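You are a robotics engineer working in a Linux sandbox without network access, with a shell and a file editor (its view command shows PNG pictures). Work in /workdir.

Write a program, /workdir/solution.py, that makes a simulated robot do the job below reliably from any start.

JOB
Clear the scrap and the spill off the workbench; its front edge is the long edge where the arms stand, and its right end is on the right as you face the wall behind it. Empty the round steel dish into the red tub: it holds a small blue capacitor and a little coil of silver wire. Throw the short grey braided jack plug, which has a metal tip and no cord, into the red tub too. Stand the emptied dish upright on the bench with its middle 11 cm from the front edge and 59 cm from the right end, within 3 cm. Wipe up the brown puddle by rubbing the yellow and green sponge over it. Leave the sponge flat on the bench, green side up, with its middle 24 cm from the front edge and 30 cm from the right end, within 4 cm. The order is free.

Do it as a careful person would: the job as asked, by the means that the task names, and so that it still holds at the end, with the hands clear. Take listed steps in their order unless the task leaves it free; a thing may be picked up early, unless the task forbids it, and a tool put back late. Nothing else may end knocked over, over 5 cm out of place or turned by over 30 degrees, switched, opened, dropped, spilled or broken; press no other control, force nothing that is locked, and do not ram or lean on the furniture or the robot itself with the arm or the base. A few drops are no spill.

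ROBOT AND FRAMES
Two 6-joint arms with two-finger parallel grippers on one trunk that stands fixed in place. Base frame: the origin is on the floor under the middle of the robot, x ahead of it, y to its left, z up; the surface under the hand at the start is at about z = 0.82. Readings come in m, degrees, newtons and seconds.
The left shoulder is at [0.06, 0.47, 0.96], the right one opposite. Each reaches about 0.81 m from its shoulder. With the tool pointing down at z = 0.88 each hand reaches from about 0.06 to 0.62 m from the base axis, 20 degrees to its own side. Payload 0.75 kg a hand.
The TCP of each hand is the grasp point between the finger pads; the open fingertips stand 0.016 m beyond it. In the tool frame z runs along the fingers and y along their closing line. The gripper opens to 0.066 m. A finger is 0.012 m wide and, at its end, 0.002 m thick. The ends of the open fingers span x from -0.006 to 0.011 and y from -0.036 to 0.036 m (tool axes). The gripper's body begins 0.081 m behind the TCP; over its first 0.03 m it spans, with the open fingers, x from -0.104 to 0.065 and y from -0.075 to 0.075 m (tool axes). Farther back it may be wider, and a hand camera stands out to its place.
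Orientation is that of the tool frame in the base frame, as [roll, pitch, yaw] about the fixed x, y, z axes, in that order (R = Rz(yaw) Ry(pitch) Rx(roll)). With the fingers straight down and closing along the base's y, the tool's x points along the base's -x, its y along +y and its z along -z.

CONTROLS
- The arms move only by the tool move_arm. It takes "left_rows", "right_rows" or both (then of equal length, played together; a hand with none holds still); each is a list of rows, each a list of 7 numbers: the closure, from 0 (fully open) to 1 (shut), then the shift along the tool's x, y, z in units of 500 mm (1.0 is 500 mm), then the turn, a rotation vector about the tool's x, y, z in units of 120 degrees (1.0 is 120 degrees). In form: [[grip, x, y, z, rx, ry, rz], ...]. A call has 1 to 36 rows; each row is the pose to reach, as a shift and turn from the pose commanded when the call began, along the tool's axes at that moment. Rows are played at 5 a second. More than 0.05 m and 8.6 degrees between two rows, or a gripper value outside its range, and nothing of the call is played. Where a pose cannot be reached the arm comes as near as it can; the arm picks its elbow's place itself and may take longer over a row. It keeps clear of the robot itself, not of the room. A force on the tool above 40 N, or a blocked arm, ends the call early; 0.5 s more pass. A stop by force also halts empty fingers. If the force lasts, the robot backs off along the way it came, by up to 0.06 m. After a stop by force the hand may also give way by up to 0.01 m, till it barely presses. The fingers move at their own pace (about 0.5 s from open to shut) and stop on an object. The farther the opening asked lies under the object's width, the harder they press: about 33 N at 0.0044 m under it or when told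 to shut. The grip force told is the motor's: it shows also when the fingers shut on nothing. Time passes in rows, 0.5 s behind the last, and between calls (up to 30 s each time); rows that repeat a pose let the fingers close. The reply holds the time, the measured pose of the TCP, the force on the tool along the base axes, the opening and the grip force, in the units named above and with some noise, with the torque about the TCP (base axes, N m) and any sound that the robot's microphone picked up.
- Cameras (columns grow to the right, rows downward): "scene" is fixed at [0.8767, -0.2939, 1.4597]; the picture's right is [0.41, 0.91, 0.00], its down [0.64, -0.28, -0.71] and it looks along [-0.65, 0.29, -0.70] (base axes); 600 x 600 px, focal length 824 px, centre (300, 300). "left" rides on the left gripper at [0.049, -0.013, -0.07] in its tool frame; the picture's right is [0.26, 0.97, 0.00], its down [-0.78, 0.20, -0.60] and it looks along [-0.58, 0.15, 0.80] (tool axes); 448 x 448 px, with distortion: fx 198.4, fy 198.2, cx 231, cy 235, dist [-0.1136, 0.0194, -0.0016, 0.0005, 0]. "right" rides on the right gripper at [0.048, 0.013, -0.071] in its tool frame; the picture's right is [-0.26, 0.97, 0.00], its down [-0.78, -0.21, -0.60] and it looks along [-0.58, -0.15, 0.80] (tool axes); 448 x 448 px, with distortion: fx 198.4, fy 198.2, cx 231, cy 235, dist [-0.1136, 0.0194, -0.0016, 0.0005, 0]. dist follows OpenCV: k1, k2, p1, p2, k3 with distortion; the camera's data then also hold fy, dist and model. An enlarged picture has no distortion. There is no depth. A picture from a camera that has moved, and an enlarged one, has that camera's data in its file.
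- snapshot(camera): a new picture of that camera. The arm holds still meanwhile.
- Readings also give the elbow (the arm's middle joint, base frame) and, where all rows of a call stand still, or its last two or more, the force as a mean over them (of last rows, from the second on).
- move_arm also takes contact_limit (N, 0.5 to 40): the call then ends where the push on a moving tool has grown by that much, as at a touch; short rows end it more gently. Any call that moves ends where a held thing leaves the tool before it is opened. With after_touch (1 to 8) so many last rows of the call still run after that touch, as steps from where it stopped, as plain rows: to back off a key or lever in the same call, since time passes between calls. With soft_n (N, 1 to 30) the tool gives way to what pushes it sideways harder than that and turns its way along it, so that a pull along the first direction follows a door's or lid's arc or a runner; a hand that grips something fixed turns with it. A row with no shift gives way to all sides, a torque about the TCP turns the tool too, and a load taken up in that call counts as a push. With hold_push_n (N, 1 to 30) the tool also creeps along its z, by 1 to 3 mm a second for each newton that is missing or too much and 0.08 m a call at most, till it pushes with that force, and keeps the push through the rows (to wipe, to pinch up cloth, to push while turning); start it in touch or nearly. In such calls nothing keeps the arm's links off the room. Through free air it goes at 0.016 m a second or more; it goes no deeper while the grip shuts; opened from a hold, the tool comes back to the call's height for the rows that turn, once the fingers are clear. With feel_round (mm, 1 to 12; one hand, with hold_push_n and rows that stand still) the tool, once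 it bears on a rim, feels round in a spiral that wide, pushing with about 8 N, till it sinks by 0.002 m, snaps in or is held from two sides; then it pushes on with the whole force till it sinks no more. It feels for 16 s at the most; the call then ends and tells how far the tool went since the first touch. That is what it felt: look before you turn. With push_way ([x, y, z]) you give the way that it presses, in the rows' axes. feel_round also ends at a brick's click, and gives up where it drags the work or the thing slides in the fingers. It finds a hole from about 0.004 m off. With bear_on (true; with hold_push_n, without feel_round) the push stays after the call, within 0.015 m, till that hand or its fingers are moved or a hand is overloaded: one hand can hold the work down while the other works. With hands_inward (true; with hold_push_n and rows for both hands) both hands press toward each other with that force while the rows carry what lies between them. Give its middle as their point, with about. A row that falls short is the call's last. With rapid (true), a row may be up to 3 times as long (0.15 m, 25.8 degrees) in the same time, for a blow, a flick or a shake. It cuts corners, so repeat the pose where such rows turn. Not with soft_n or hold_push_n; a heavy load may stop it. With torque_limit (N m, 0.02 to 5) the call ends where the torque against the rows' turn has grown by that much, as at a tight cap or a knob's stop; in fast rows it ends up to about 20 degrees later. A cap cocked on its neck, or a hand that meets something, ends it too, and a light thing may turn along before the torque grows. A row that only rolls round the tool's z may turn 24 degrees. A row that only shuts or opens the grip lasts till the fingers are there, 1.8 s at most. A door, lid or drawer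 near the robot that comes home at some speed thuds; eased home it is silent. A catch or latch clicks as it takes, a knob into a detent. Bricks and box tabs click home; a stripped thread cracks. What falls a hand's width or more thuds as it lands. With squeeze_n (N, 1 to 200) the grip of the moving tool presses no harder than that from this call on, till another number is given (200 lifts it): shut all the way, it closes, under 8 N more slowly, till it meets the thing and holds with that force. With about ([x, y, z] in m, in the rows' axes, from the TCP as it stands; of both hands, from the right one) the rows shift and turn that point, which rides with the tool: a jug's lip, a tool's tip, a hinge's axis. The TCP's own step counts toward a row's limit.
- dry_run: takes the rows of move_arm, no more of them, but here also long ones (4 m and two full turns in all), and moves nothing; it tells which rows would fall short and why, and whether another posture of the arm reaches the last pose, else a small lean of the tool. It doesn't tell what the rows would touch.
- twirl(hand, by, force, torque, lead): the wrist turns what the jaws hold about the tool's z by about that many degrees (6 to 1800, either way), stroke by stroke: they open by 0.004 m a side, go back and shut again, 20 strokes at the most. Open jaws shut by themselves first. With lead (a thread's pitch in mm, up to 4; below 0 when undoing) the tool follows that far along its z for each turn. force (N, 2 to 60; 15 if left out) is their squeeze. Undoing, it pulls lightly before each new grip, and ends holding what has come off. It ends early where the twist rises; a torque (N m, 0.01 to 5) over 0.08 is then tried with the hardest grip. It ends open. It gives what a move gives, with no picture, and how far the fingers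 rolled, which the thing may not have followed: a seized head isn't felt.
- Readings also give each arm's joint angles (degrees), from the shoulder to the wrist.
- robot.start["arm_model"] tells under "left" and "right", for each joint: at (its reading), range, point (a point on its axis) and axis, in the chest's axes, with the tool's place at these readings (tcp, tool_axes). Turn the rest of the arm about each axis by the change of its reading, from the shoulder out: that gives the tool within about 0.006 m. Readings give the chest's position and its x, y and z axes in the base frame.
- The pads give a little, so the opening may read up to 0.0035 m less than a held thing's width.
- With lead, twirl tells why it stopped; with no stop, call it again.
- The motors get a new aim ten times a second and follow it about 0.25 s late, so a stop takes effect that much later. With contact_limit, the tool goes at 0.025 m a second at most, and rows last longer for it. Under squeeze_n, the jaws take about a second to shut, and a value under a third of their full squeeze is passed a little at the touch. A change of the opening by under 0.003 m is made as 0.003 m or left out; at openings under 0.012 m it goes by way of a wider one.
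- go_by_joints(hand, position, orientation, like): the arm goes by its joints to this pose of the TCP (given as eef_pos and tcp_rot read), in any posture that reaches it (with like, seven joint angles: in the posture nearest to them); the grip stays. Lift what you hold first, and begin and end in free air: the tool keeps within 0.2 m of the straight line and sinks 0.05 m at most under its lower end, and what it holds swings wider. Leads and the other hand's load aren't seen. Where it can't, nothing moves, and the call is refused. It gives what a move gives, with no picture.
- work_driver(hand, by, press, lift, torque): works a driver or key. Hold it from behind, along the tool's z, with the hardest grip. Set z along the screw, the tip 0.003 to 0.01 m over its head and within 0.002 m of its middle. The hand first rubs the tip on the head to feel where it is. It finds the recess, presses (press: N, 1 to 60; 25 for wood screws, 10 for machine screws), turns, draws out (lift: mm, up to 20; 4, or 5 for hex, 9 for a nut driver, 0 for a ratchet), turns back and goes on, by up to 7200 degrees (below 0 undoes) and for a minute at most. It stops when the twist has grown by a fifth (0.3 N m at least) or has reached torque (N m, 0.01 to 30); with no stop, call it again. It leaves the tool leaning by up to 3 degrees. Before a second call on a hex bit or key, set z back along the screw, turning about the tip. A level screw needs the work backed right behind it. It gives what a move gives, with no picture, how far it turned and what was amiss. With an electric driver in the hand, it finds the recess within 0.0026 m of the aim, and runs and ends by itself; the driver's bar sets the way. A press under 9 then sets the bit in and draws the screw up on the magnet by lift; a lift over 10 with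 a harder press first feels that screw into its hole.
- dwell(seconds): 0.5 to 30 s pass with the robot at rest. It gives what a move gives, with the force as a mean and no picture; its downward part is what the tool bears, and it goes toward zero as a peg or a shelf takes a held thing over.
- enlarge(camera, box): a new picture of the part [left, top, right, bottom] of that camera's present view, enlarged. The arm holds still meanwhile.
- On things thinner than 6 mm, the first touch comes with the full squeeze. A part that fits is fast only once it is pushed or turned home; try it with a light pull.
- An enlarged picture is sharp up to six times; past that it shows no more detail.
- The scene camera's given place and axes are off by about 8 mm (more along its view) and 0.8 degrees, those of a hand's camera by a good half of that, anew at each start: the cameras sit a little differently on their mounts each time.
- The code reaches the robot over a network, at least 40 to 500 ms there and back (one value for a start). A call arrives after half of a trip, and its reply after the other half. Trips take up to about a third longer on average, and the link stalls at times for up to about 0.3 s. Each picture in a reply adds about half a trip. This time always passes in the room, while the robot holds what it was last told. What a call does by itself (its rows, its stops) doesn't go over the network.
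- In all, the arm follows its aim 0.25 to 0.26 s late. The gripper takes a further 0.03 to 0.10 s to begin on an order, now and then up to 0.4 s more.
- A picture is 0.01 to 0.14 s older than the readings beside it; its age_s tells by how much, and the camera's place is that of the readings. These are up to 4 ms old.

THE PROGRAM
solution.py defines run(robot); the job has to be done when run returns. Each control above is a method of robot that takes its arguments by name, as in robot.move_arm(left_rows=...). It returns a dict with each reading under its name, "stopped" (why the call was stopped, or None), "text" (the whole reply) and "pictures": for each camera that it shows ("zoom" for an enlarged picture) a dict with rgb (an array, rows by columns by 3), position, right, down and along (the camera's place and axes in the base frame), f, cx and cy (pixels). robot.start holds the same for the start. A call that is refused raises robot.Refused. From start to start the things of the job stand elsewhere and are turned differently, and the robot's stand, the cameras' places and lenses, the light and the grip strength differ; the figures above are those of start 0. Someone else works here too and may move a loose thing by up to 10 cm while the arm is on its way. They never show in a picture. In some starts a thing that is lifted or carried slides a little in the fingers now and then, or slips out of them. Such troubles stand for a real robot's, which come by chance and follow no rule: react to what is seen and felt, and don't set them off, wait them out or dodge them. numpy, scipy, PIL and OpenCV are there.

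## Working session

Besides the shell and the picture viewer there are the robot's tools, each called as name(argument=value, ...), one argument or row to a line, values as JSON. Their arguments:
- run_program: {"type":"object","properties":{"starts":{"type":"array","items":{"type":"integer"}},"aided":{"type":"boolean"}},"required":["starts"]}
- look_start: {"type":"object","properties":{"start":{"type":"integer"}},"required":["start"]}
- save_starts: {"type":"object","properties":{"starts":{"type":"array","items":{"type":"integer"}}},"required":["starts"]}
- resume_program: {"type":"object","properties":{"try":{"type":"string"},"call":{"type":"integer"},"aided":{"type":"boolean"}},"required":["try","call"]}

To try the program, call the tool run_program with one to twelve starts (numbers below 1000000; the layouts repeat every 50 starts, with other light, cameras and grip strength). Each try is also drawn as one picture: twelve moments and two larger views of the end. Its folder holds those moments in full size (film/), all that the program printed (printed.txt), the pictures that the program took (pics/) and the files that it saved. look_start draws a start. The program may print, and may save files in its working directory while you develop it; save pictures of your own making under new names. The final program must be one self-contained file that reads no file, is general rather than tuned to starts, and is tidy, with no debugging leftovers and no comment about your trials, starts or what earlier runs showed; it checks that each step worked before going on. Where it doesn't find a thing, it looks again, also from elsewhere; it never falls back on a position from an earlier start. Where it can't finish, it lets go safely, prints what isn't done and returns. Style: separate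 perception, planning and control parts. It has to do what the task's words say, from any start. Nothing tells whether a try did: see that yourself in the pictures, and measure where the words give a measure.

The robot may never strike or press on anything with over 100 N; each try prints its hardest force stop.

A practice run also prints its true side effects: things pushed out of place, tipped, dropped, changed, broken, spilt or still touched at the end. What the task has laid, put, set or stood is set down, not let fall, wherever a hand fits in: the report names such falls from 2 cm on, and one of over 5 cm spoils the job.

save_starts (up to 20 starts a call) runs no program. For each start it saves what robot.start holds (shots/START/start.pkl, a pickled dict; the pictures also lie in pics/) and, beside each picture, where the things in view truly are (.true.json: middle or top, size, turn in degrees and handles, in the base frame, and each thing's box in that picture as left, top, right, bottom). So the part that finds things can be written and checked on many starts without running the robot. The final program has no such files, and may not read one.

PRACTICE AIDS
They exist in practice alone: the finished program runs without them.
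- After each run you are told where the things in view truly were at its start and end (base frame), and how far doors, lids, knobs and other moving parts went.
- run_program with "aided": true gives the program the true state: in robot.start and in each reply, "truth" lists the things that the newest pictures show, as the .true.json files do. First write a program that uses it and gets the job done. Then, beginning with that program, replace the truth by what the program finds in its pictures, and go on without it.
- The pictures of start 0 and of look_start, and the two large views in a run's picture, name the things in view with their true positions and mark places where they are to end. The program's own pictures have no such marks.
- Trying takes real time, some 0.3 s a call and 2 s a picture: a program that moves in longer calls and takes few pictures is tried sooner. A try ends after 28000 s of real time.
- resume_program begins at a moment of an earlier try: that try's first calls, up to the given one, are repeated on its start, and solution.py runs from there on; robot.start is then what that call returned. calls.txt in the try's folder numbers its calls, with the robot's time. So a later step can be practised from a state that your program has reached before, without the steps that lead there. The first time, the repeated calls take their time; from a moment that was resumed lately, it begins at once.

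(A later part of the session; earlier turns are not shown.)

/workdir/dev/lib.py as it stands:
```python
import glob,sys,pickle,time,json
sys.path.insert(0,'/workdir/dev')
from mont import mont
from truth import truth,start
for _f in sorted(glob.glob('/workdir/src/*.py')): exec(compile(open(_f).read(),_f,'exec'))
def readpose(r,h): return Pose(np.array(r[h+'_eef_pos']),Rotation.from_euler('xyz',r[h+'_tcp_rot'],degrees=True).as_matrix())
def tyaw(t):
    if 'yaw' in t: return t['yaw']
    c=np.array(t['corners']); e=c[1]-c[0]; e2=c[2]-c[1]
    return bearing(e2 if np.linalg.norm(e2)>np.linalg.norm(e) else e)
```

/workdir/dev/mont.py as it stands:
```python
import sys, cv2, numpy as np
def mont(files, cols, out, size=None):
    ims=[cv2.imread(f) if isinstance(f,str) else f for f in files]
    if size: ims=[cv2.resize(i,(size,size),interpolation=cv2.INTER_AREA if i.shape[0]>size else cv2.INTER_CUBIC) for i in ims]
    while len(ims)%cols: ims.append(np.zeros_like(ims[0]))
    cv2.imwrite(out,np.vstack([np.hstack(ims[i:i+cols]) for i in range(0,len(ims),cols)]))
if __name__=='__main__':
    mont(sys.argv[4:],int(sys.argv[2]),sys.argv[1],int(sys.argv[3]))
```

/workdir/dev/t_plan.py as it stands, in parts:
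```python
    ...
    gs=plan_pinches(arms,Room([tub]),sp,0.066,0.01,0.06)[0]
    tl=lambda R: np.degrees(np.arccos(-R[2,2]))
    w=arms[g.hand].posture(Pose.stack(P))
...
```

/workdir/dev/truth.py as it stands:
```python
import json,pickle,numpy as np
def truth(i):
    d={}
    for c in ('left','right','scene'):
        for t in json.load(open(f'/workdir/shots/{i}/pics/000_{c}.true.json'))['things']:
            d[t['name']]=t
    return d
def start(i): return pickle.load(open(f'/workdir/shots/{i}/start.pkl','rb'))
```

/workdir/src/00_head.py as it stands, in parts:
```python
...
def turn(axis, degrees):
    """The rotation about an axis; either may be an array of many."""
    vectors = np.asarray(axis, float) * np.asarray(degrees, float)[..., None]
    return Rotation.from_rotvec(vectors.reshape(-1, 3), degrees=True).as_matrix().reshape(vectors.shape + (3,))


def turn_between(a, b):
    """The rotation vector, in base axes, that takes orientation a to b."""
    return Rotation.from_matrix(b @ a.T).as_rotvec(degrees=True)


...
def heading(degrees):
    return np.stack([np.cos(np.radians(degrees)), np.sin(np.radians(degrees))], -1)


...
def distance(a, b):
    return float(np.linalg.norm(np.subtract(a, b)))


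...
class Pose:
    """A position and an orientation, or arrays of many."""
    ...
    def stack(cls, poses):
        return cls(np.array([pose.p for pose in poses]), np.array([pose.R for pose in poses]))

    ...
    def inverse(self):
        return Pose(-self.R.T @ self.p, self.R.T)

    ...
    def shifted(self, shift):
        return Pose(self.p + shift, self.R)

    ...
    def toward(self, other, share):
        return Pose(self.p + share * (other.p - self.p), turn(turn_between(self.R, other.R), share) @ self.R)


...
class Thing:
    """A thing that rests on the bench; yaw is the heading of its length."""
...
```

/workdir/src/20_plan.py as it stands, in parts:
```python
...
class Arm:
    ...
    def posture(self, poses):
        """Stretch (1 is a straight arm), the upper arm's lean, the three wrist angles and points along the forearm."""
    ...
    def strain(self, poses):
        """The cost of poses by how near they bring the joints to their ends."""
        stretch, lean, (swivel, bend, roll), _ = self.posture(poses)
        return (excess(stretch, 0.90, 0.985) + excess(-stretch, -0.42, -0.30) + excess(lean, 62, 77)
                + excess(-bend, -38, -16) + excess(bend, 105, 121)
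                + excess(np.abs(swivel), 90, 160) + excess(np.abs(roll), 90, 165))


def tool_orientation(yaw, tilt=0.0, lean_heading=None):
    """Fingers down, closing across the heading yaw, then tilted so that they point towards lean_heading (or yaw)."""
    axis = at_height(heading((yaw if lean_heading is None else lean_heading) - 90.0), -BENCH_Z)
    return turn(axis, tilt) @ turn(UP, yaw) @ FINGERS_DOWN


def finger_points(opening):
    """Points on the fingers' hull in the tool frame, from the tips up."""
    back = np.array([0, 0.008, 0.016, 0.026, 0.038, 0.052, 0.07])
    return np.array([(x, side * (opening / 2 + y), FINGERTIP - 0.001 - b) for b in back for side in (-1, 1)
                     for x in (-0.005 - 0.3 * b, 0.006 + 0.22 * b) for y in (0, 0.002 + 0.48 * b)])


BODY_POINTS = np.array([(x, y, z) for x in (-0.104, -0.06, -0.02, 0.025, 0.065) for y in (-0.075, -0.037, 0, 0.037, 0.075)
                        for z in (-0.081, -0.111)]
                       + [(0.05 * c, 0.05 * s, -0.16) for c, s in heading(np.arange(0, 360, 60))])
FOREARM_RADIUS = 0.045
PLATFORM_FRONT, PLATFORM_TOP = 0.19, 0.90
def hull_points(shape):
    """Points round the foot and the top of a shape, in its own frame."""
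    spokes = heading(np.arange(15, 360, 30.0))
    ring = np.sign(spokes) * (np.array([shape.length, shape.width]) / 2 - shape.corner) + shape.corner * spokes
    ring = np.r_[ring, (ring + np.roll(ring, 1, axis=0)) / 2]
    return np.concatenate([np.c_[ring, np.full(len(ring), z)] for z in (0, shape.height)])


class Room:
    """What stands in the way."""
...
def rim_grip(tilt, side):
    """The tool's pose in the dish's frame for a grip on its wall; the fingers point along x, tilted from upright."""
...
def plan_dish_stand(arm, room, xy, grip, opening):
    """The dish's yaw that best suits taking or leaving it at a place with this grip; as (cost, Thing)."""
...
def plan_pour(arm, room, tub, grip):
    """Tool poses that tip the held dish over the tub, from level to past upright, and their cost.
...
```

View /workdir/start0/pics/000_scene.png

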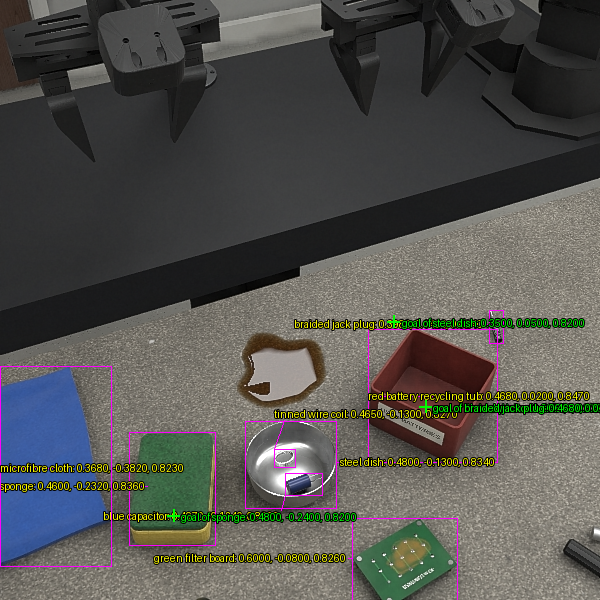

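```bash
cd /workdir; python - <<'E'
import re
p='src/20_plan.py'; s=open(p).read()
old=s[s.index('BODY_POINTS = '):s.index('FOREARM_RADIUS')]
new='''def box_points(xs, ys, zs):
    return [(x, y, z) for x in xs for y in ys for z in zs]


# The fingers' rail, the housing behind it, the camera in front of it, and the wrist.
BODY_POINTS = np.array(box_points((-0.035, 0.035), (-0.075, -0.037, 0, 0.037, 0.075), (-0.081, -0.111))
                       + box_points((-0.104, -0.07), (-0.025, 0.025), (-0.088, -0.135))
                       + box_points((0.065,), (-0.03, 0, 0.03), (-0.06, -0.111))
                       + [(0.04 * c, 0.04 * s, -0.17) for c, s in heading(np.arange(0, 360, 60))])
'''
s=s.replace(old,new); s=s.replace("\n\n\ndef box_points","\n\n\ndef box_points"); open(p,'w').write(s)
p='dev/t_plan.py'; s=open(p).read(); s=s.replace("np.arccos(-R[2,2])","np.arccos(np.clip(-R[2,2],-1,1))"); open(p,'w').write(s)
E
cd dev; time python t_plan.py
```

```text
[61.1, 21.9, 0.0, 59.7, 0.0, 99.2, 61.0] [np.float64(0.91), np.float64(33.16), array([ 8.000e-02,  9.919e+01, -6.113e+01])]
[49.5, 2.0, 0.0, 82.3, 0.0, 96.2, 49.3] [np.float64(0.81), np.float64(13.21), array([-3.000e-02,  9.624e+01,  4.936e+01])]
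0 plug l 0.0 t0 drop 1.3 h0.037 t20 | dish r 105.6 t39 pour 104.9 end [-134.   69.    9.] 0.94 | sp r 0.0 t0 7.4s
1 plug l 0.3 t0 drop 0.8 h0.016 t0 | dish l 101.8 t27 pour 104.1 end [-105.   99.  -18.] 0.91 | sp r 0.0 t0 8.4s
2 plug l 0.0 t0 drop 0.7 h0.016 t0 | dish l 102.0 t15 pour 207.2 end [-114.  112.   11.] 0.84 | sp r 0.0 t0 7.4s
3 plug l 0.1 t0 drop 1.4 h0.037 t20 | dish r 106.2 t39 pour 105.9 end [140.  71. -20.] 0.95 | sp r 0.0 t0 5.3s
4 plug l 0.0 t0 drop 0.8 h0.016 t0 | dish l 101.5 t39 pour 101.8 end [-101.   89.  -17.] 0.87 | sp r 0.0 t0 4.5s
5 plug l 0.0 t0 drop 0.9 h0.036 t0 | dish l 102.3 t39 pour 101.7 end [-88.  99. -35.] 0.86 | sp r 0.2 t0 8.5s
6 plug l 0.4 t12 drop 1.3 h0.038 t10 | dish l 101.4 t27 pour 105.2 end [-118.   86.   -9.] 0.95 | sp r 0.0 t0 4.0s
7 plug l 0.0 t0 drop 1.1 h0.038 t9 | dish l 101.8 t27 pour 104.1 end [-112.   92.  -13.] 0.91 | sp r 0.0 t0 5.1s
8 plug l 0.0 t0 drop 1.0 h0.016 t0 | dish l 101.8 t27 pour 104.1 end [-112.   92.  -13.] 0.90 | sp r 0.0 t0 7.7s
9 plug l 0.0 t0 drop 2.1 h0.037 t30 | dish r 104.3 t39 pour 104.0 end [-127.   77.    8.] 0.92 | sp r 0.0 t0 5.9s
10 plug l 0.0 t0 drop 1.4 h0.037 t19 | dish l 101.5 t39 pour 102.3 end [-116.   81.   -3.] 0.89 | sp r 0.0 t0 4.0s
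11 plug l 0.0 t0 drop 1.1 h0.038 t9 | dish r 107.3 t39 pour 107.0 end [140.  70. -19.] 0.96 | sp r 0.0 t0 5.8s
12 plug l 0.0 t0 drop 1.7 h0.050 t30 | dish l 101.5 t39 pour 103.5 end [-115.   76.  -10.] 0.94 | sp r 0.0 t0 4.0s
13 plug l 0.0 t0 drop 1.2 h0.038 t9 | dish l 101.7 t40 pour 102.5 end [101.  86.  24.] 0.89 | sp r 0.0 t0 6.3s
14 plug l 0.0 t0 drop 0.9 h0.036 t0 | dish l 203.4 t39 pour 101.7 end [-94.  97. -22.] 0.85 | sp r 0.0 t0 6.2s
15 plug l 0.0 t0 drop 1.0 h0.016 t0 | dish l 102.4 t39 pour 101.8 end [-101.   88.  -19.] 0.89 | sp r 0.4 t12 9.1s
16 plug l 0.0 t0 drop 1.2 h0.038 t9 | dish l 101.8 t27 pour 104.9 end [-113.   90.  -16.] 0.93 | sp r 0.0 t0 7.4s
17 plug l 0.0 t0 drop 0.7 h0.016 t0 | dish l 101.8 t27 pour 104.0 end [-111.   94.  -10.] 0.91 | sp r 0.0 t0 7.0s
18 plug l 0.0 t0 drop 1.2 h0.038 t9 | dish l 101.8 t27 pour 105.2 end [-113.   90.  -16.] 0.94 | sp r 0.0 t0 6.0s
19 plug l 0.0 t0 drop 0.6 h0.016 t0 | dish l 102.0 t15 pour 208.0 end [123. 111. -28.] 0.88 | sp r 0.0 t0 6.0s
20 plug l 0.0 t0 drop 1.3 h0.037 t9 | dish r 104.4 t40 pour 104.0 end [132.  76. -14.] 0.92 | sp r 0.0 t0 4.5s
21 plug l 0.0 t0 drop 1.3 h0.038 t9 | dish l 101.7 t39 pour 103.0 end [107.  81.  20.] 0.91 | sp r 0.0 t0 4.7s
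22 plug l 0.0 t0 drop 1.6 h0.037 t20 | dish r 102.8 t39 pour 102.0 end [101.  87.  24.] 0.89 | sp r 0.0 t0 4.1s
23 plug l 0.0 t0 drop 2.0 h0.046 t39 | dish r 104.9 t39 pour 106.0 end [125.  77.  -4.] 0.97 | sp r 0.0 t0 3.8s
24 plug l 0.0 t0 drop 1.1 h0.038 t9 | dish l 101.4 t27 pour 104.6 end [-111.   92.  -16.] 0.92 | sp r 0.3 t0 4.1s
25 plug l 0.0 t0 drop 1.4 h0.037 t20 | dish l 102.7 t40 pour 103.2 end [112.  82.  10.] 0.89 | sp r 0.0 t0 7.3s
26 plug l 0.0 t0 drop 1.2 h0.038 t9 | dish l 101.8 t27 pour 104.9 end [-113.   90.  -16.] 0.94 | sp r 0.0 t0 5.3s
27 plug l 0.0 t0 drop 0.9 h0.016 t0 | dish l 102.0 t15 pour 207.6 end [122. 105. -11.] 0.91 | sp r 0.0 t0 7.8s
28 plug l 0.0 t0 drop 1.1 h0.037 t9 | dish l 102.7 t39 pour 101.8 end [-101.   88.  -21.] 0.90 | sp r 0.0 t0 9.1s
29 plug l 0.0 t0 drop 1.3 h0.017 t9 | dish l 101.8 t27 pour 105.6 end [-121.   85.   -7.] 0.95 | sp r 0.1 t0 7.6s
real	3m6.839s
user	2m35.627s
sys	0m25.588s
```

```bash
cd /workdir/dev; cat > t3.py <<'E'
from lib import *
np.set_printoptions(precision=2,suppress=True,linewidth=170)
s=start(0); arms={h:Arm(s['arm_model'][h],np.array(s['chest position'])) for h in HANDS}
for i in (4,):
    T=truth(i); mk=lambda n,sh: Thing(sh,np.array(T[n]['centre'][:2]),tyaw(T[n]))
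    tub,dish,sp,plug=mk('red battery recycling tub',TUB),mk('steel dish',DISH),mk('sponge',SPONGE),mk('braided jack plug',PLUG)
    print(tub.xy,dish.xy)
    arm=arms['left']
    for tilt in (28,40,50):
      for side in (-1,1):
        grip=rim_grip(tilt,side)
        c,P=plan_pour(arm,Room([sp]),tub,grip)
        P=Pose.stack(P)
        print(tilt,side,'cost',c,'stand',plan_dish_stand(arm,Room([sp,tub]),dish.xy,grip,0.026)[0])
        w=arm.posture(P); body=P@BODY_POINTS; load=grip.inverse()@hull_points(DISH)
        print(' strain',arm.strain(P)); print(' body z',(body[...,2].min(-1)-BENCH_Z)*100,'\n body gap',Room([tub]).gap(body)*100)
        print(' low gap',Room([tub]).gap(P@np.r_[finger_points(0.005),load])*100); print(' wrist',w[2][:,::3].round())
E
python t3.py
```

```text
[0.52 0.2 ] [ 0.53 -0.08]
28 -1 cost 104.21404223637178 stand 203.07303259105794
 strain [0.   0.   0.   0.   0.   0.   0.   0.   0.   0.   0.   0.   0.02 0.1 ]
 body z [11.75 13.58 15.21 16.58 16.99 15.85 14.43 12.79 10.71  8.08  5.92  3.78  1.09 -1.55] 
 body gap [ 7.41  8.08  9.71 11.08 11.49 10.35  8.93  7.29  5.46  3.58  3.79  3.4   3.5   3.  ]
 low gap [1.4  1.4  1.4  1.4  1.4  1.4  1.4  1.41 1.41 1.41 1.41 1.41 1.4  1.12]
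 wrist [[  28.   -7.  -43.  -78. -101.]
 [  67.   60.   56.   69.   90.]
 [ -76.  -58.  -43.  -20.  -13.]]
28 1 cost 104.31644748401614 stand 203.07510502896568
 strain [0.   0.   0.   0.   0.   0.   0.   0.   0.   0.   0.   0.   0.02 0.1 ]
 body z [11.75 13.58 15.21 16.58 16.99 15.85 14.43 12.79 10.71  8.08  5.92  3.78  1.09 -1.55] 
 body gap [ 8.35  8.08  9.71 11.08 11.49 10.35  8.93  7.29  5.46  3.51  3.41  2.87  2.55  2.37]
 low gap [1.4  1.4  1.4  1.4  1.4  1.4  1.4  1.41 1.41 1.41 1.41 1.41 1.4  0.95]
 wrist [[-28.   2.  43.  78. 101.]
 [ 67.  61.  56.  69.  90.]
 [ 76.  70.  43.  20.  13.]]
40 -1 cost 101.81402436447 stand 101.39531271409774
 strain [0.   0.   0.   0.   0.   0.   0.   0.   0.   0.   0.   0.   0.   0.01]
 body z [ 9.85 11.94 13.87 15.59 17.04 17.47 16.36 14.82 12.25  9.52  7.21  4.89  2.64  0.25] 
 body gap [ 7.89  7.74  8.37 10.09 11.54 11.97 10.86  9.32  6.75  5.98  4.5   4.59  3.98  4.06]
 low gap [1.4  1.42 1.43 1.45 1.46 1.47 1.48 1.49 1.49 1.5  1.49 1.49 1.48 1.47]
 wrist [[ 42.   9. -24. -60. -86.]
 [ 72.  64.  60.  67.  84.]
 [-93. -77. -68. -45. -35.]]
40 1 cost 101.81402436447 stand 101.39650396700723
 strain [0.   0.   0.   0.   0.   0.   0.   0.   0.   0.   0.   0.   0.   0.01]
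 body z [ 9.85 11.94 13.87 15.59 17.04 17.47 16.36 14.82 12.25  9.52  7.21  4.89  2.64  0.25] 
 body gap [ 7.89  8.5   8.37 10.09 11.54 11.97 10.86  9.32  6.75  5.98  4.39  4.34  3.07  3.16]
 low gap [1.4  1.42 1.43 1.45 1.46 1.47 1.48 1.49 1.49 1.5  1.49 1.49 1.48 1.47]
 wrist [[-42.  -9.  24.  60.  86.]
 [ 72.  64.  60.  67.  84.]
 [ 93.  77.  68.  45.  35.]]
50 -1 cost 0.12037173895879172 stand 1.043256017592466
 strain [0.02 0.01 0.   0.   0.   0.   0.   0.   0.   0.   0.   0.   0.   0.  ]
 body z [ 8.2  10.25 12.19 13.97 15.54 16.84 16.78 15.55 14.06 11.51  9.16  6.74  4.32  1.98] 
 body gap [ 7.2   7.7   7.45  8.47 10.04 11.34 11.28 10.05  8.56  6.01  5.49  4.77  4.08  4.12]
 low gap [1.4  1.42 1.44 1.46 1.48 1.5  1.51 1.52 1.53 1.53 1.53 1.52 1.51 1.5 ]
 wrist [[  53.   23.  -16.  -52.  -78.]
 [  72.   59.   55.   64.   81.]
 [-101.  -89.  -66.  -45.  -37.]]
50 1 cost 0.12037173895879301 stand 1.062605811521935
 strain [0.02 0.01 0.   0.   0.   0.   0.   0.   0.   0.   0.   0.   0.   0.  ]
 body z [ 8.2  10.25 12.19 13.97 15.54 16.84 16.78 15.55 14.06 11.51  9.16  6.74  4.32  1.98] 
 body gap [ 8.04  8.06  8.18  8.47 10.04 11.34 11.28 10.05  8.56  6.18  5.49  4.27  4.08  3.36]
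 low gap [1.4  1.42 1.44 1.46 1.48 1.5  1.51 1.52 1.53 1.53 1.53 1.52 1.51 1.5 ]
 wrist [[-53. -23.  16.  52.  78.]
 [ 72.  59.  55.  64.  81.]
 [101.  89.  66.  45.  37.]]
```

```bash
cd /workdir; cut -c1-190 runs/005_start1/printed.txt | head -40; echo; cut -c1-200 runs/004_start0/printed.txt | head -30; grep -n "def run" -A40 runs/004_start0/solution.py | cut -c1-160
```

```text
left 3.0 to [0.35 0.25 1.  ] err mm [ 0.6 -1.7 -4.7] deg [ 0.3  0.9 -0. ] F [13.3, -9.4, 2.7] w 0.0659 0.1 None
left 5.3 to [0.34 0.15 0.92] err mm [-0.7  3.1  9.2] deg [-0.8 -0.6 -0.1] F [-6.4, 9.3, -0.1] w 0.0659 0.1 None
left 7.8 to [0.34 0.15 0.92] err mm [ 1.5 -1.3  0.2] deg [-0.  -0.5  0.3] F [-1.9, 2.9, 2.8] w 0.0659 0.1 None
left 10.7 to [0.34 0.15 0.92] err mm [ 0.6 -1.5 -0.2] deg [-0.1 -0.2  0. ] F [-0.4, 0.0, 1.8] w 0.0659 0.1 None
left 15.8 to [0.34 0.15 0.92] err mm [-0.4 -0.3 -1. ] deg [ 0.1  0.2 -0.7] F [2.5, -3.6, 2.5] w 0.0659 0.0 None
left 18.7 to [0.34 0.15 0.92] err mm [ 0.   0.6 -2.2] deg [0.1 0.3 0.3] F [4.2, -5.4, 2.2] w 0.0659 0.1 None
left 23.8 to [0.34 0.15 0.92] err mm [-0.3  1.4 -1.6] deg [0.4 0.2 0.4] F [2.2, -1.6, 0.3] w 0.0659 0.0 None
left 25.7 to [0.34 0.15 0.92] err mm [ 0.9 -0.3 -6.7] deg [ 0.6  0.7 -0.1] F [10.9, -11.6, -1.9] w 0.0659 0.1 None
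left 27.6 to [0.34 0.15 0.92] err mm [-0.1  0.4  1.9] deg [ 0.3 -0.4  0.2] F [8.3, -9.6, -3.1] w 0.0659 0.1 None
left 30.1 to [0.34 0.15 0.92] err mm [-2.1 -0.8  9.3] deg [-1.6 -0.9 -0.6] F [-10.7, 10.6, -2.7] w 0.0659 0.1 None
left 32.2 to [0.33 0.1  0.85] err mm [2.  2.8 0.7] deg [0.4 0.2 0.3] F [-8.4, 12.9, 3.1] w 0.0329 0.0 None
left 34.2 to [0.332  0.1028 0.8507] err mm [ 0.8 -1.7  0.3] deg [0. 0. 0.] F [-8.3, 13.1, 0.2] w 0.0059 0.1 None
left 36.4 to [0.33  0.1   0.815] err mm [ 2.7  0.4 28.9] deg [ 0.3  0.2 -0. ] F [-3.8, 2.9, -1.9] w 0.0059 0.0 stopped in row 5 (left hand): the force on the tool changed by as much as was a
left 37.9 to [0.3327 0.1004 0.8639] err mm [ -3.    4.4 -12.7] deg [ 1.3  1.  -0. ] F [0.2, -0.2, -9.4] w 0.0059 0.1 None
left 39.5 to [0.33  0.1   0.815] err mm [-0.4  4.3 36.7] deg [-0.1 -0.   0. ] F [3.7, -4.5, 3.0] w 0.0059 0.1 stopped in row 2 (left hand): the force on the tool changed by as much as was as
left 41.7 to [0.33 0.1  0.95] err mm [  0.1   1.6 -13.6] deg [1.5 1.1 0.1] F [3.7, -5.0, -6.8] w 0.0659 0.1 None
left 45.4 to [0.3  0.45 1.05] err mm [-2.3  1.7 -0.8] deg [-2.4 -0.3 -0.2] F [4.1, -1.7, -4.1] w 0.0659 0.0 None
right 46.7 to [ 0.3   -0.158  1.08 ] err mm [  1.4   1.  -10.8] deg [-1.3  0.9  0.1] F [1.3, 0.0, -7.4] w 0.0659 0.1 None
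right 49.8 to [ 0.32 -0.45  1.08] err mm [ 2.3 -0.8  1.4] deg [ 1.8 -0.4 -0.1] F [14.2, 2.7, 6.7] w 0.0659 0.1 None
right 53.0 to [ 0.36 -0.25  1.  ] err mm [-8.3 -4.6  3.2] deg [-0.2 -0.3  0.2] F [-11.5, -9.5, -3.9] w 0.0659 0.1 None
right 55.6 to [ 0.44 -0.1   0.93] err mm [4.  1.7 0.2] deg [-0.2 -0.4 -0. ] F [-19.7, -20.1, -5.5] w 0.0659 0.1 None
right 58.1 to [ 0.44 -0.1   0.93] err mm [ 1.9  2.  -3.8] deg [-0.1  0.2 -0.4] F [2.9, 3.6, 0.8] w 0.0659 0.1 None
right 61.1 to [ 0.44 -0.1   0.93] err mm [-0.9  0.1 -6.5] deg [-0.6  0.9 -0. ] F [17.3, 16.3, 4.1] w 0.0659 0.1 None
right 66.2 to [ 0.44 -0.1   0.93] err mm [ 0.3 -1.6 -7.9] deg [-0.5  0.4  0.1] F [19.8, 18.0, 1.1] w 0.0659 0.0 None
right 69.9 to [ 0.44 -0.1   0.93] err mm [-0.2 -1.1 -0.7] deg [-0.1  0.2 -0.5] F [6.8, 6.3, -5.2] w 0.0659 0.1 None
right 71.8 to [ 0.44 -0.1   0.93] err mm [0.9 0.6 3.5] deg [ 0.1 -0.2  0.7] F [18.0, 15.3, 0.0] w 0.0659 0.0 None
right 73.7 to [ 0.44 -0.1   0.93] err mm [-0.1  0.3  1.8] deg [ 0.1 -0.2 -0.2] F [12.8, 13.0, -1.9] w 0.0659 0.0 None
right 76.2 to [ 0.44 -0.1   0.93] err mm [-2.   0.8 13.6] deg [ 1.2 -1.1 -0.1] F [-19.8, -17.6, -6.7] w 0.0659 0.0 None
right 78.9 to [0.33 0.05 0.93] err mm [ 1.5 -4.3 -1.9] deg [-0.3  0.2 -0.1] F [-11.4, -23.2, -2.9] w 0.0329 0.1 None
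right 80.6 to [0.33 0.05 0.85] err mm [3.5 5.2 6.7] deg [ 0.6 -0.7  0.5] F [2.4, 5.0, 6.3] w 0.0329 0.1 None
right 83.0 to [0.3335 0.0552 0.8567] err mm [-0.8 -0.2 -2.5] deg [-0.1  0.2 -0.5] F [-3.4, -8.4, 2.4] w 0.0059 0.1 None
right 84.8 to [0.33  0.05  0.815] err mm [ 2.6  3.4 38.2] deg [-0.6 -0.  -0. ] F [-8.6, -18.7, -3.3] w 0.0059 0.0 stopped in row 3 (right hand): the force on the tool changed by as much as w
right 86.9 to [0.33 0.05 0.95] err mm [ -1.5  -1.6 -17.9] deg [-2.1  1.4 -0.2] F [-1.0, -3.7, -10.0] w 0.0659 0.2 None

dict_keys(['blue capacitor', 'red battery recycling tub', 'tinned wire coil', 'braided jack plug', 'steel dish', 'sponge', 'microfibre cloth', 'bench cleaner bottle trigger', 'green filter board', 'be
{'name': 'steel dish', 'centre': [0.48, -0.13, 0.834], 'size': [0.08, 0.078, 0.029], 'yaw': -90.0, 'tilt': 0, 'foot_top_z': [0.82, 0.849]}
{'name': 'sponge', 'centre': [0.46, -0.232, 0.836], 'corners': [[0.513, -0.222, 0.823], [0.43, -0.187, 0.823], [0.407, -0.242, 0.823], [0.489, -0.277, 0.837]], 'top_z': 0.852}
{'name': 'braided jack plug', 'centre': [0.398, 0.142, 0.824], 'size': [0.044, 0.007, 0.007], 'yaw': 158.0, 'tilt': 0, 'foot_top_z': [0.82, 0.827]}
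{'name': 'red battery recycling tub', 'centre': [0.468, 0.02, 0.847], 'size': [0.09, 0.09, 0.055], 'yaw': 34.0, 'tilt': 0, 'foot_top_z': [0.82, 0.875]}
6.00 times; it has an f, cx and cy of its own dict_keys(['stopped', 'text', '6.00 times; it has an f, cx and cy of its own', 'truth', 'pictures']) ['zoom'] 0.9752564430236816 {'position': array([ 0.87
4.80 times; it has an f, cx and cy of its own dict_keys(['stopped', 'text', '4.80 times; it has an f, cx and cy of its own', 'truth', 'pictures']) ['zoom'] 0.8027524948120117 {'position': array([ 0.87
6.00 times; it has an f, cx and cy of its own dict_keys(['stopped', 'text', '6.00 times; it has an f, cx and cy of its own', 'truth', 'pictures']) ['zoom'] 0.6387219429016113 {'position': array([ 0.87
4.00 times; it has an f, cx and cy of its own dict_keys(['stopped', 'text', '4.00 times; it has an f, cx and cy of its own', 'truth', 'pictures']) ['zoom'] 0.635648250579834 {'position': array([ 0.876
5.45 times; it has an f, cx and cy of its own dict_keys(['stopped', 'text', '5.45 times; it has an f, cx and cy of its own', 'truth', 'pictures']) ['zoom'] 0.687136173248291 {'position': array([ 0.876
time_s: 3.3
left_eef_pos: [0.2826, 0.0658, 1.0602]
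left_tcp_rot: [179.3, -0.4, 179.9]
left_force: [1.1, -1.9, 2.4]
left_ft_torque: [0.17, -0.02, 0.0]
left_width: 0.0659
left_gripper_force: 0.0
left_joint angles: [61.1, 21.9, 0.0, 59.7, 0.1, 99.2, 61.0]
left_elbow: [0.141, 0.324, 1.216]
right_eef_pos: [0.4166, -0.2294, 0.9818]
right_tcp_rot: [-179.8, -0.4, 179.8]
right_force: [-13.8, -9.2, -3.5]
right_ft_torque: [-0.32, 0.3, 0.0]
right_width: 0.0659
right_gripper_force: 0.0
right_joint angles: [34.0, 15.2, 0.0, 84.8, 0.0, 80.4, 34.1]
right_elbow: [0.1731, -0.3939, 1.2341]
right joints allow a turn about the tool's z of: [140.0, -200.0]
chest position: [-0.0, -0.0, 0.96]
chest axes: [[1.0, 0.0, 0.0], [0.0, 1.0, 0.0], [0.0, 0.0, 1.0]] dict_keys(['stopped', 'text', 'time_s', 'left_eef_pos', 'left_tcp_rot', 'left_force', 'left_ft_torque', 'left_width', 'left_gripper_forc
10:def run(robot):
11-    log=[robot.start]
12-    r=robot.start
13-    T={t['name']:t for t in r['truth']} if isinstance(r['truth'],list) else r['truth']
14-    print(T.keys())
15-    for n in ('steel dish','sponge','braided jack plug','red battery recycling tub'):
16-        b=T[n].get('box'); print(T[n])
17-    for box in ([240,415,340,515],[110,425,235,550],[450,280,550,380],[360,320,510,470],[225,315,335,425]):
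18-        t=time.time(); z=robot.enlarge(camera='scene',box=box); log.append(z); print(z['text'],z.keys(),list(z['pictures']),time.time()-t, {k:(v if k!='rgb' 
19-    D=np.diag([-1.,1,-1])
20-    for h,p1,g in (('right',[0.42,-0.23,0.98],0),('right',[0.46,-0.23,0.90],0),('right',[0.44,-0.13,0.90],0.5),('right',[0.44,-0.13,0.90],1),('left',[0.40,0.
21-        p0,R0=pose(r,h)
22-        t=time.time()
23-        r=robot.move_arm(**{h+'_rows':rows(p0,R0,np.array(p1),D,g)}); log.append(r)
24-        print(r['text'],r.keys(),list(r['pictures']),time.time()-t)
25-    r=robot.snapshot(camera='left'); log.append(r); print(r['text'],r.keys())
26-    r=robot.enlarge(camera='left',box=[150,150,300,300]); log.append(r); print(r['text'],{k:(v if k!='rgb' else v.shape) for k,v in r['pictures']['zoom'].ite
27-    r=robot.dry_run(left_rows=[[0,-0.8,0,0,0,0,0]]); print(r)
28-    pickle.dump(log,open('log.pkl','wb'))
```

```bash
cd /workdir
cat > dev/exp2.py <<'E'
import pickle
def readpose(r,h): return Pose(np.array(r[h+'_eef_pos']),Rotation.from_euler('xyz',r[h+'_tcp_rot'],degrees=True).as_matrix())
def run(robot):
    log=[]; cmd={h:readpose(robot.start,h) for h in HANDS}
    def rec(tag,h,r): log.append((tag,h,cmd[h].p.copy(),cmd[h].R.copy(),{k:v for k,v in r.items() if k not in('pictures','text','truth')}))
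    def go(h,goal,tag,waits=0):
        c=cmd[h]; n=int(max(1,np.ceil(distance(c.p,goal.p)/0.03),np.ceil(np.linalg.norm(turn_between(c.R,goal.R))/7)))
        rows=[]
        for k in range(1,n+1):
            rel=c.inverse()@c.toward(goal,k/n); rows.append([0,*(rel.p/0.5),*(Rotation.from_matrix(rel.R).as_rotvec(degrees=True)/120)])
        r=robot.move_arm(**{h+'_rows':[[float(x) for x in row] for row in rows]}); cmd[h]=goal; rec(tag,h,r)
        if r['stopped']: print(tag,r['stopped'])
        for s in ([0.5,0.5,1,2,4,8][:waits]): rec('wait',h,robot.dwell(seconds=s))
    for h in HANDS: rec('start',h,robot.start)
    for s in (1,4,10):
        r=robot.dwell(seconds=s)
        for h in HANDS: rec('wait',h,r)
    for h,p,R in (('left',[0.38,0.25,0.96],FINGERS_DOWN),('right',[0.42,-0.15,0.96],tool_orientation(40))):
        if h=='right': go(h,Pose(np.array([0.3,cmd[h].p[1],1.1]),FINGERS_DOWN),'up'); go(h,Pose(np.array([0.3,-0.2,1.1]),FINGERS_DOWN),'over')
        base=Pose(np.array(p),R); go(h,base,'base',6)
        for ax in range(3):
            for d in (0.003,0.008,0.03):
                for s in (1,-1):
                    go(h,cmd[h].shifted(np.eye(3)[ax]*d*s),'step %d %g'%(ax,d*s),6 if d>0.01 else 4)
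        for ax in range(3):
            for s in (1,-1): go(h,Pose(cmd[h].p,turn(np.eye(3)[ax],7*s)@cmd[h].R),'turn %d %d'%(ax,s),5)
        for p2 in ([0.5,0.0,0.96],[0.3,0.0,1.05],[0.3,0.4,0.95]):
            go(h,Pose(np.array(p2)*[1,1 if h=='left' else -0.8,1]+[0,0.15 if h=='left' and p2[1]==0 else -0.15 if p2[1]==0 else 0,0],R),'far',6)
    pickle.dump((log,robot.start['arm_model']),open('log.pkl','wb'))
E
cat src/*.py dev/exp2.py > solution.py; python -c "
import pickle;s=pickle.load(open('shots/0/start.pkl','rb'));print(s['arm_model']['left'])"
```

```text
{'at': [61.14, 21.91, 0.0, 59.67, 0.01, 99.21, 61.04], 'range': [[-175.0, 175.0], [-104.0, 70.0], [0.0, 0.0], [2.0, 178.0], [-175.0, 175.0], [-105.0, 126.0], [-175.0, 175.0]], 'point': [[0.06, 0.47, -0.048], [0.06, 0.47, 0.0], [0.06, 0.47, 0.0], [0.1407, 0.3236, 0.2561], [0.2362, 0.1503, 0.2854], [0.284, 0.0637, 0.3], [0.2832, 0.0649, 0.1953]], 'axis': [[0.0, 0.0, -1.0], [0.8758, 0.4827, 0.0], [0.0, 0.0, 0.0], [0.8758, 0.4827, 0.0], [-0.4775, 0.8664, -0.1463], [0.8758, 0.4827, -0.0002], [0.0069, -0.0121, 0.9999]], 'slides': [False, False, False, False, False, False, False], 'tcp': [0.2827, 0.0661, 0.1003], 'tool_axes': [[-1.0, 0.0009, 0.0061], [0.0009, 0.9999, 0.0121], [-0.0061, 0.0121, -0.9999]]}
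```

run_program(
  starts=[0,1],
  aided=true,
)

```text
start 0: the program ran to its end; ended at 771 s after 337 calls; force stops 0; side effects: sponge was laid on the spill, not wiped over it; picture: runs/006_start0/film.png
truly, at the start (base frame, m): blue capacitor middle [0.497, -0.124, 0.83], turned -90.0 degrees; red battery recycling tub middle [0.468, 0.02, 0.847], turned 34.0 degrees; tinned wire coil middle [0.465, -0.13, 0.827], turned -90.0 degrees; braided jack plug middle [0.398, 0.142, 0.824], turned 158.0 degrees; steel dish middle [0.48, -0.13, 0.834], turned -90.0 degrees; sponge middle [0.46, -0.232, 0.836]; microfibre cloth middle [0.368, -0.382, 0.823], its own corners [[0.275, -0.284, 0.823], [0.269, -0.47, 0.823], [0.455, -0.477, 0.823], [0.461, -0.291, 0.823]], 100% lying open; bench cleaner bottle trigger middle [0.55, -0.439, 1.0], turned to -0.0 degrees (shut 0.0, open 20.0); green filter board middle [0.6, -0.08, 0.826], turned -82.0 degrees; bench cleaner bottle middle [0.55, -0.47, 0.932], turned -90.0 degrees; flux pen middle [0.642, -0.183, 0.826], turned 0.0 degrees; battery pack middle [0.605, 0.243, 0.829], turned -89.0 degrees; flux pen's cap middle [0.642, -0.231, 0.826], turned 0.0 degrees; back cover middle [0.61, 0.234, 0.824], turned -89.0 degrees; flux brush middle [0.581, -0.37, 0.828], turned -10.0 degrees
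truly, at the end (base frame, m): blue capacitor middle [0.497, -0.124, 0.83], turned -90.0 degrees; red battery recycling tub middle [0.468, 0.02, 0.847], turned 34.0 degrees; tinned wire coil middle [0.465, -0.13, 0.827], turned -90.0 degrees; braided jack plug middle [0.398, 0.142, 0.824], turned 158.0 degrees; steel dish middle [0.48, -0.13, 0.834], turned -90.0 degrees; sponge middle [0.46, -0.232, 0.836]; microfibre cloth middle [0.368, -0.382, 0.823], its own corners [[0.275, -0.284, 0.823], [0.269, -0.47, 0.823], [0.455, -0.477, 0.823], [0.461, -0.291, 0.823]], 100% lying open; bench cleaner bottle middle [0.55, -0.47, 0.932], turned -90.0 degrees; open radio middle [0.61, 0.406, 0.845], turned -90.0 degrees; battery pack middle [0.605, 0.243, 0.829], turned -89.0 degrees; flux pen's cap middle [0.642, -0.231, 0.826], turned 0.0 degrees; back cover middle [0.61, 0.234, 0.824], turned -89.0 degrees; flux pen middle [0.642, -0.183, 0.826], turned 0.0 degrees; silicone work mat middle [0.668, 0.342, 0.822], turned -87.0 degrees; green filter board middle [0.6, -0.08, 0.826], turned -82.0 degrees; soldering iron middle [0.736, -0.25, 0.9], turned 0.0 degrees
truly, parts that move: bench cleaner bottle trigger turns from 0 (shut) to 20 (open) degrees: -0 at the start, -0 to -0 on the way, -0 at the end

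start 1: the program ran to its end; ended at 775 s after 337 calls; force stops 0; side effects: sponge was laid on the spill, not wiped over it; picture: runs/006_start1/film.png
truly, at the start (base frame, m): blue capacitor middle [0.497, -0.074, 0.83], turned -90.0 degrees; red battery recycling tub middle [0.475, 0.138, 0.847], turned -165.0 degrees; tinned wire coil middle [0.465, -0.08, 0.827], turned -90.0 degrees; braided jack plug middle [0.418, 0.22, 0.824], turned 21.0 degrees; steel dish middle [0.48, -0.08, 0.834], turned -90.0 degrees; workbench front strip top [0.365, 0.4, 0.82], turned -90.0 degrees; sponge middle [0.316, -0.168, 0.836]; microfibre cloth middle [0.368, -0.332, 0.823], its own corners [[0.275, -0.234, 0.823], [0.269, -0.42, 0.823], [0.455, -0.427, 0.823], [0.461, -0.241, 0.823]], 100% lying open; bench cleaner bottle trigger middle [0.55, -0.389, 1.0], turned to -0.0 degrees (shut 0.0, open 20.0); green filter board middle [0.6, -0.03, 0.826], turned -82.0 degrees; bench cleaner bottle middle [0.55, -0.42, 0.932], turned -90.0 degrees; flux pen's cap middle [0.642, -0.181, 0.826], turned 0.0 degrees; flux pen middle [0.642, -0.133, 0.826], turned 0.0 degrees; flux brush middle [0.581, -0.32, 0.828], turned -10.0 degrees; soldering iron middle [0.736, -0.2, 0.9], turned 0.0 degrees
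truly, at the end (base frame, m): blue capacitor middle [0.497, -0.074, 0.83], turned -90.0 degrees; red battery recycling tub middle [0.475, 0.138, 0.847], turned -165.0 degrees; tinned wire coil middle [0.465, -0.08, 0.827], turned -90.0 degrees; braided jack plug middle [0.418, 0.22, 0.824], turned 21.0 degrees; steel dish middle [0.48, -0.08, 0.834], turned -90.0 degrees; workbench front strip top [0.365, 0.4, 0.82], turned -90.0 degrees; sponge middle [0.316, -0.168, 0.836]; microfibre cloth middle [0.368, -0.332, 0.823], its own corners [[0.275, -0.234, 0.823], [0.269, -0.42, 0.823], [0.455, -0.427, 0.823], [0.461, -0.241, 0.823]], 100% lying open; bench cleaner bottle trigger middle [0.55, -0.389, 1.0], turned to -0.0 degrees (shut 0.0, open 20.0); bench cleaner bottle middle [0.55, -0.42, 0.932], turned -90.0 degrees; flux brush middle [0.581, -0.32, 0.828], turned -10.0 degrees; open radio middle [0.61, 0.456, 0.845], turned -90.0 degrees; battery pack middle [0.605, 0.293, 0.829], turned -89.0 degrees; back cover middle [0.61, 0.284, 0.824], turned -89.0 degrees; flux pen's cap middle [0.642, -0.181, 0.826], turned 0.0 degrees; silicone work mat middle [0.668, 0.392, 0.822], turned -87.0 degrees
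truly, parts that move: bench cleaner bottle trigger turns from 0 (shut) to 20 (open) degrees: -0 at the start, -0 to -0 on the way, -0 at the end
```

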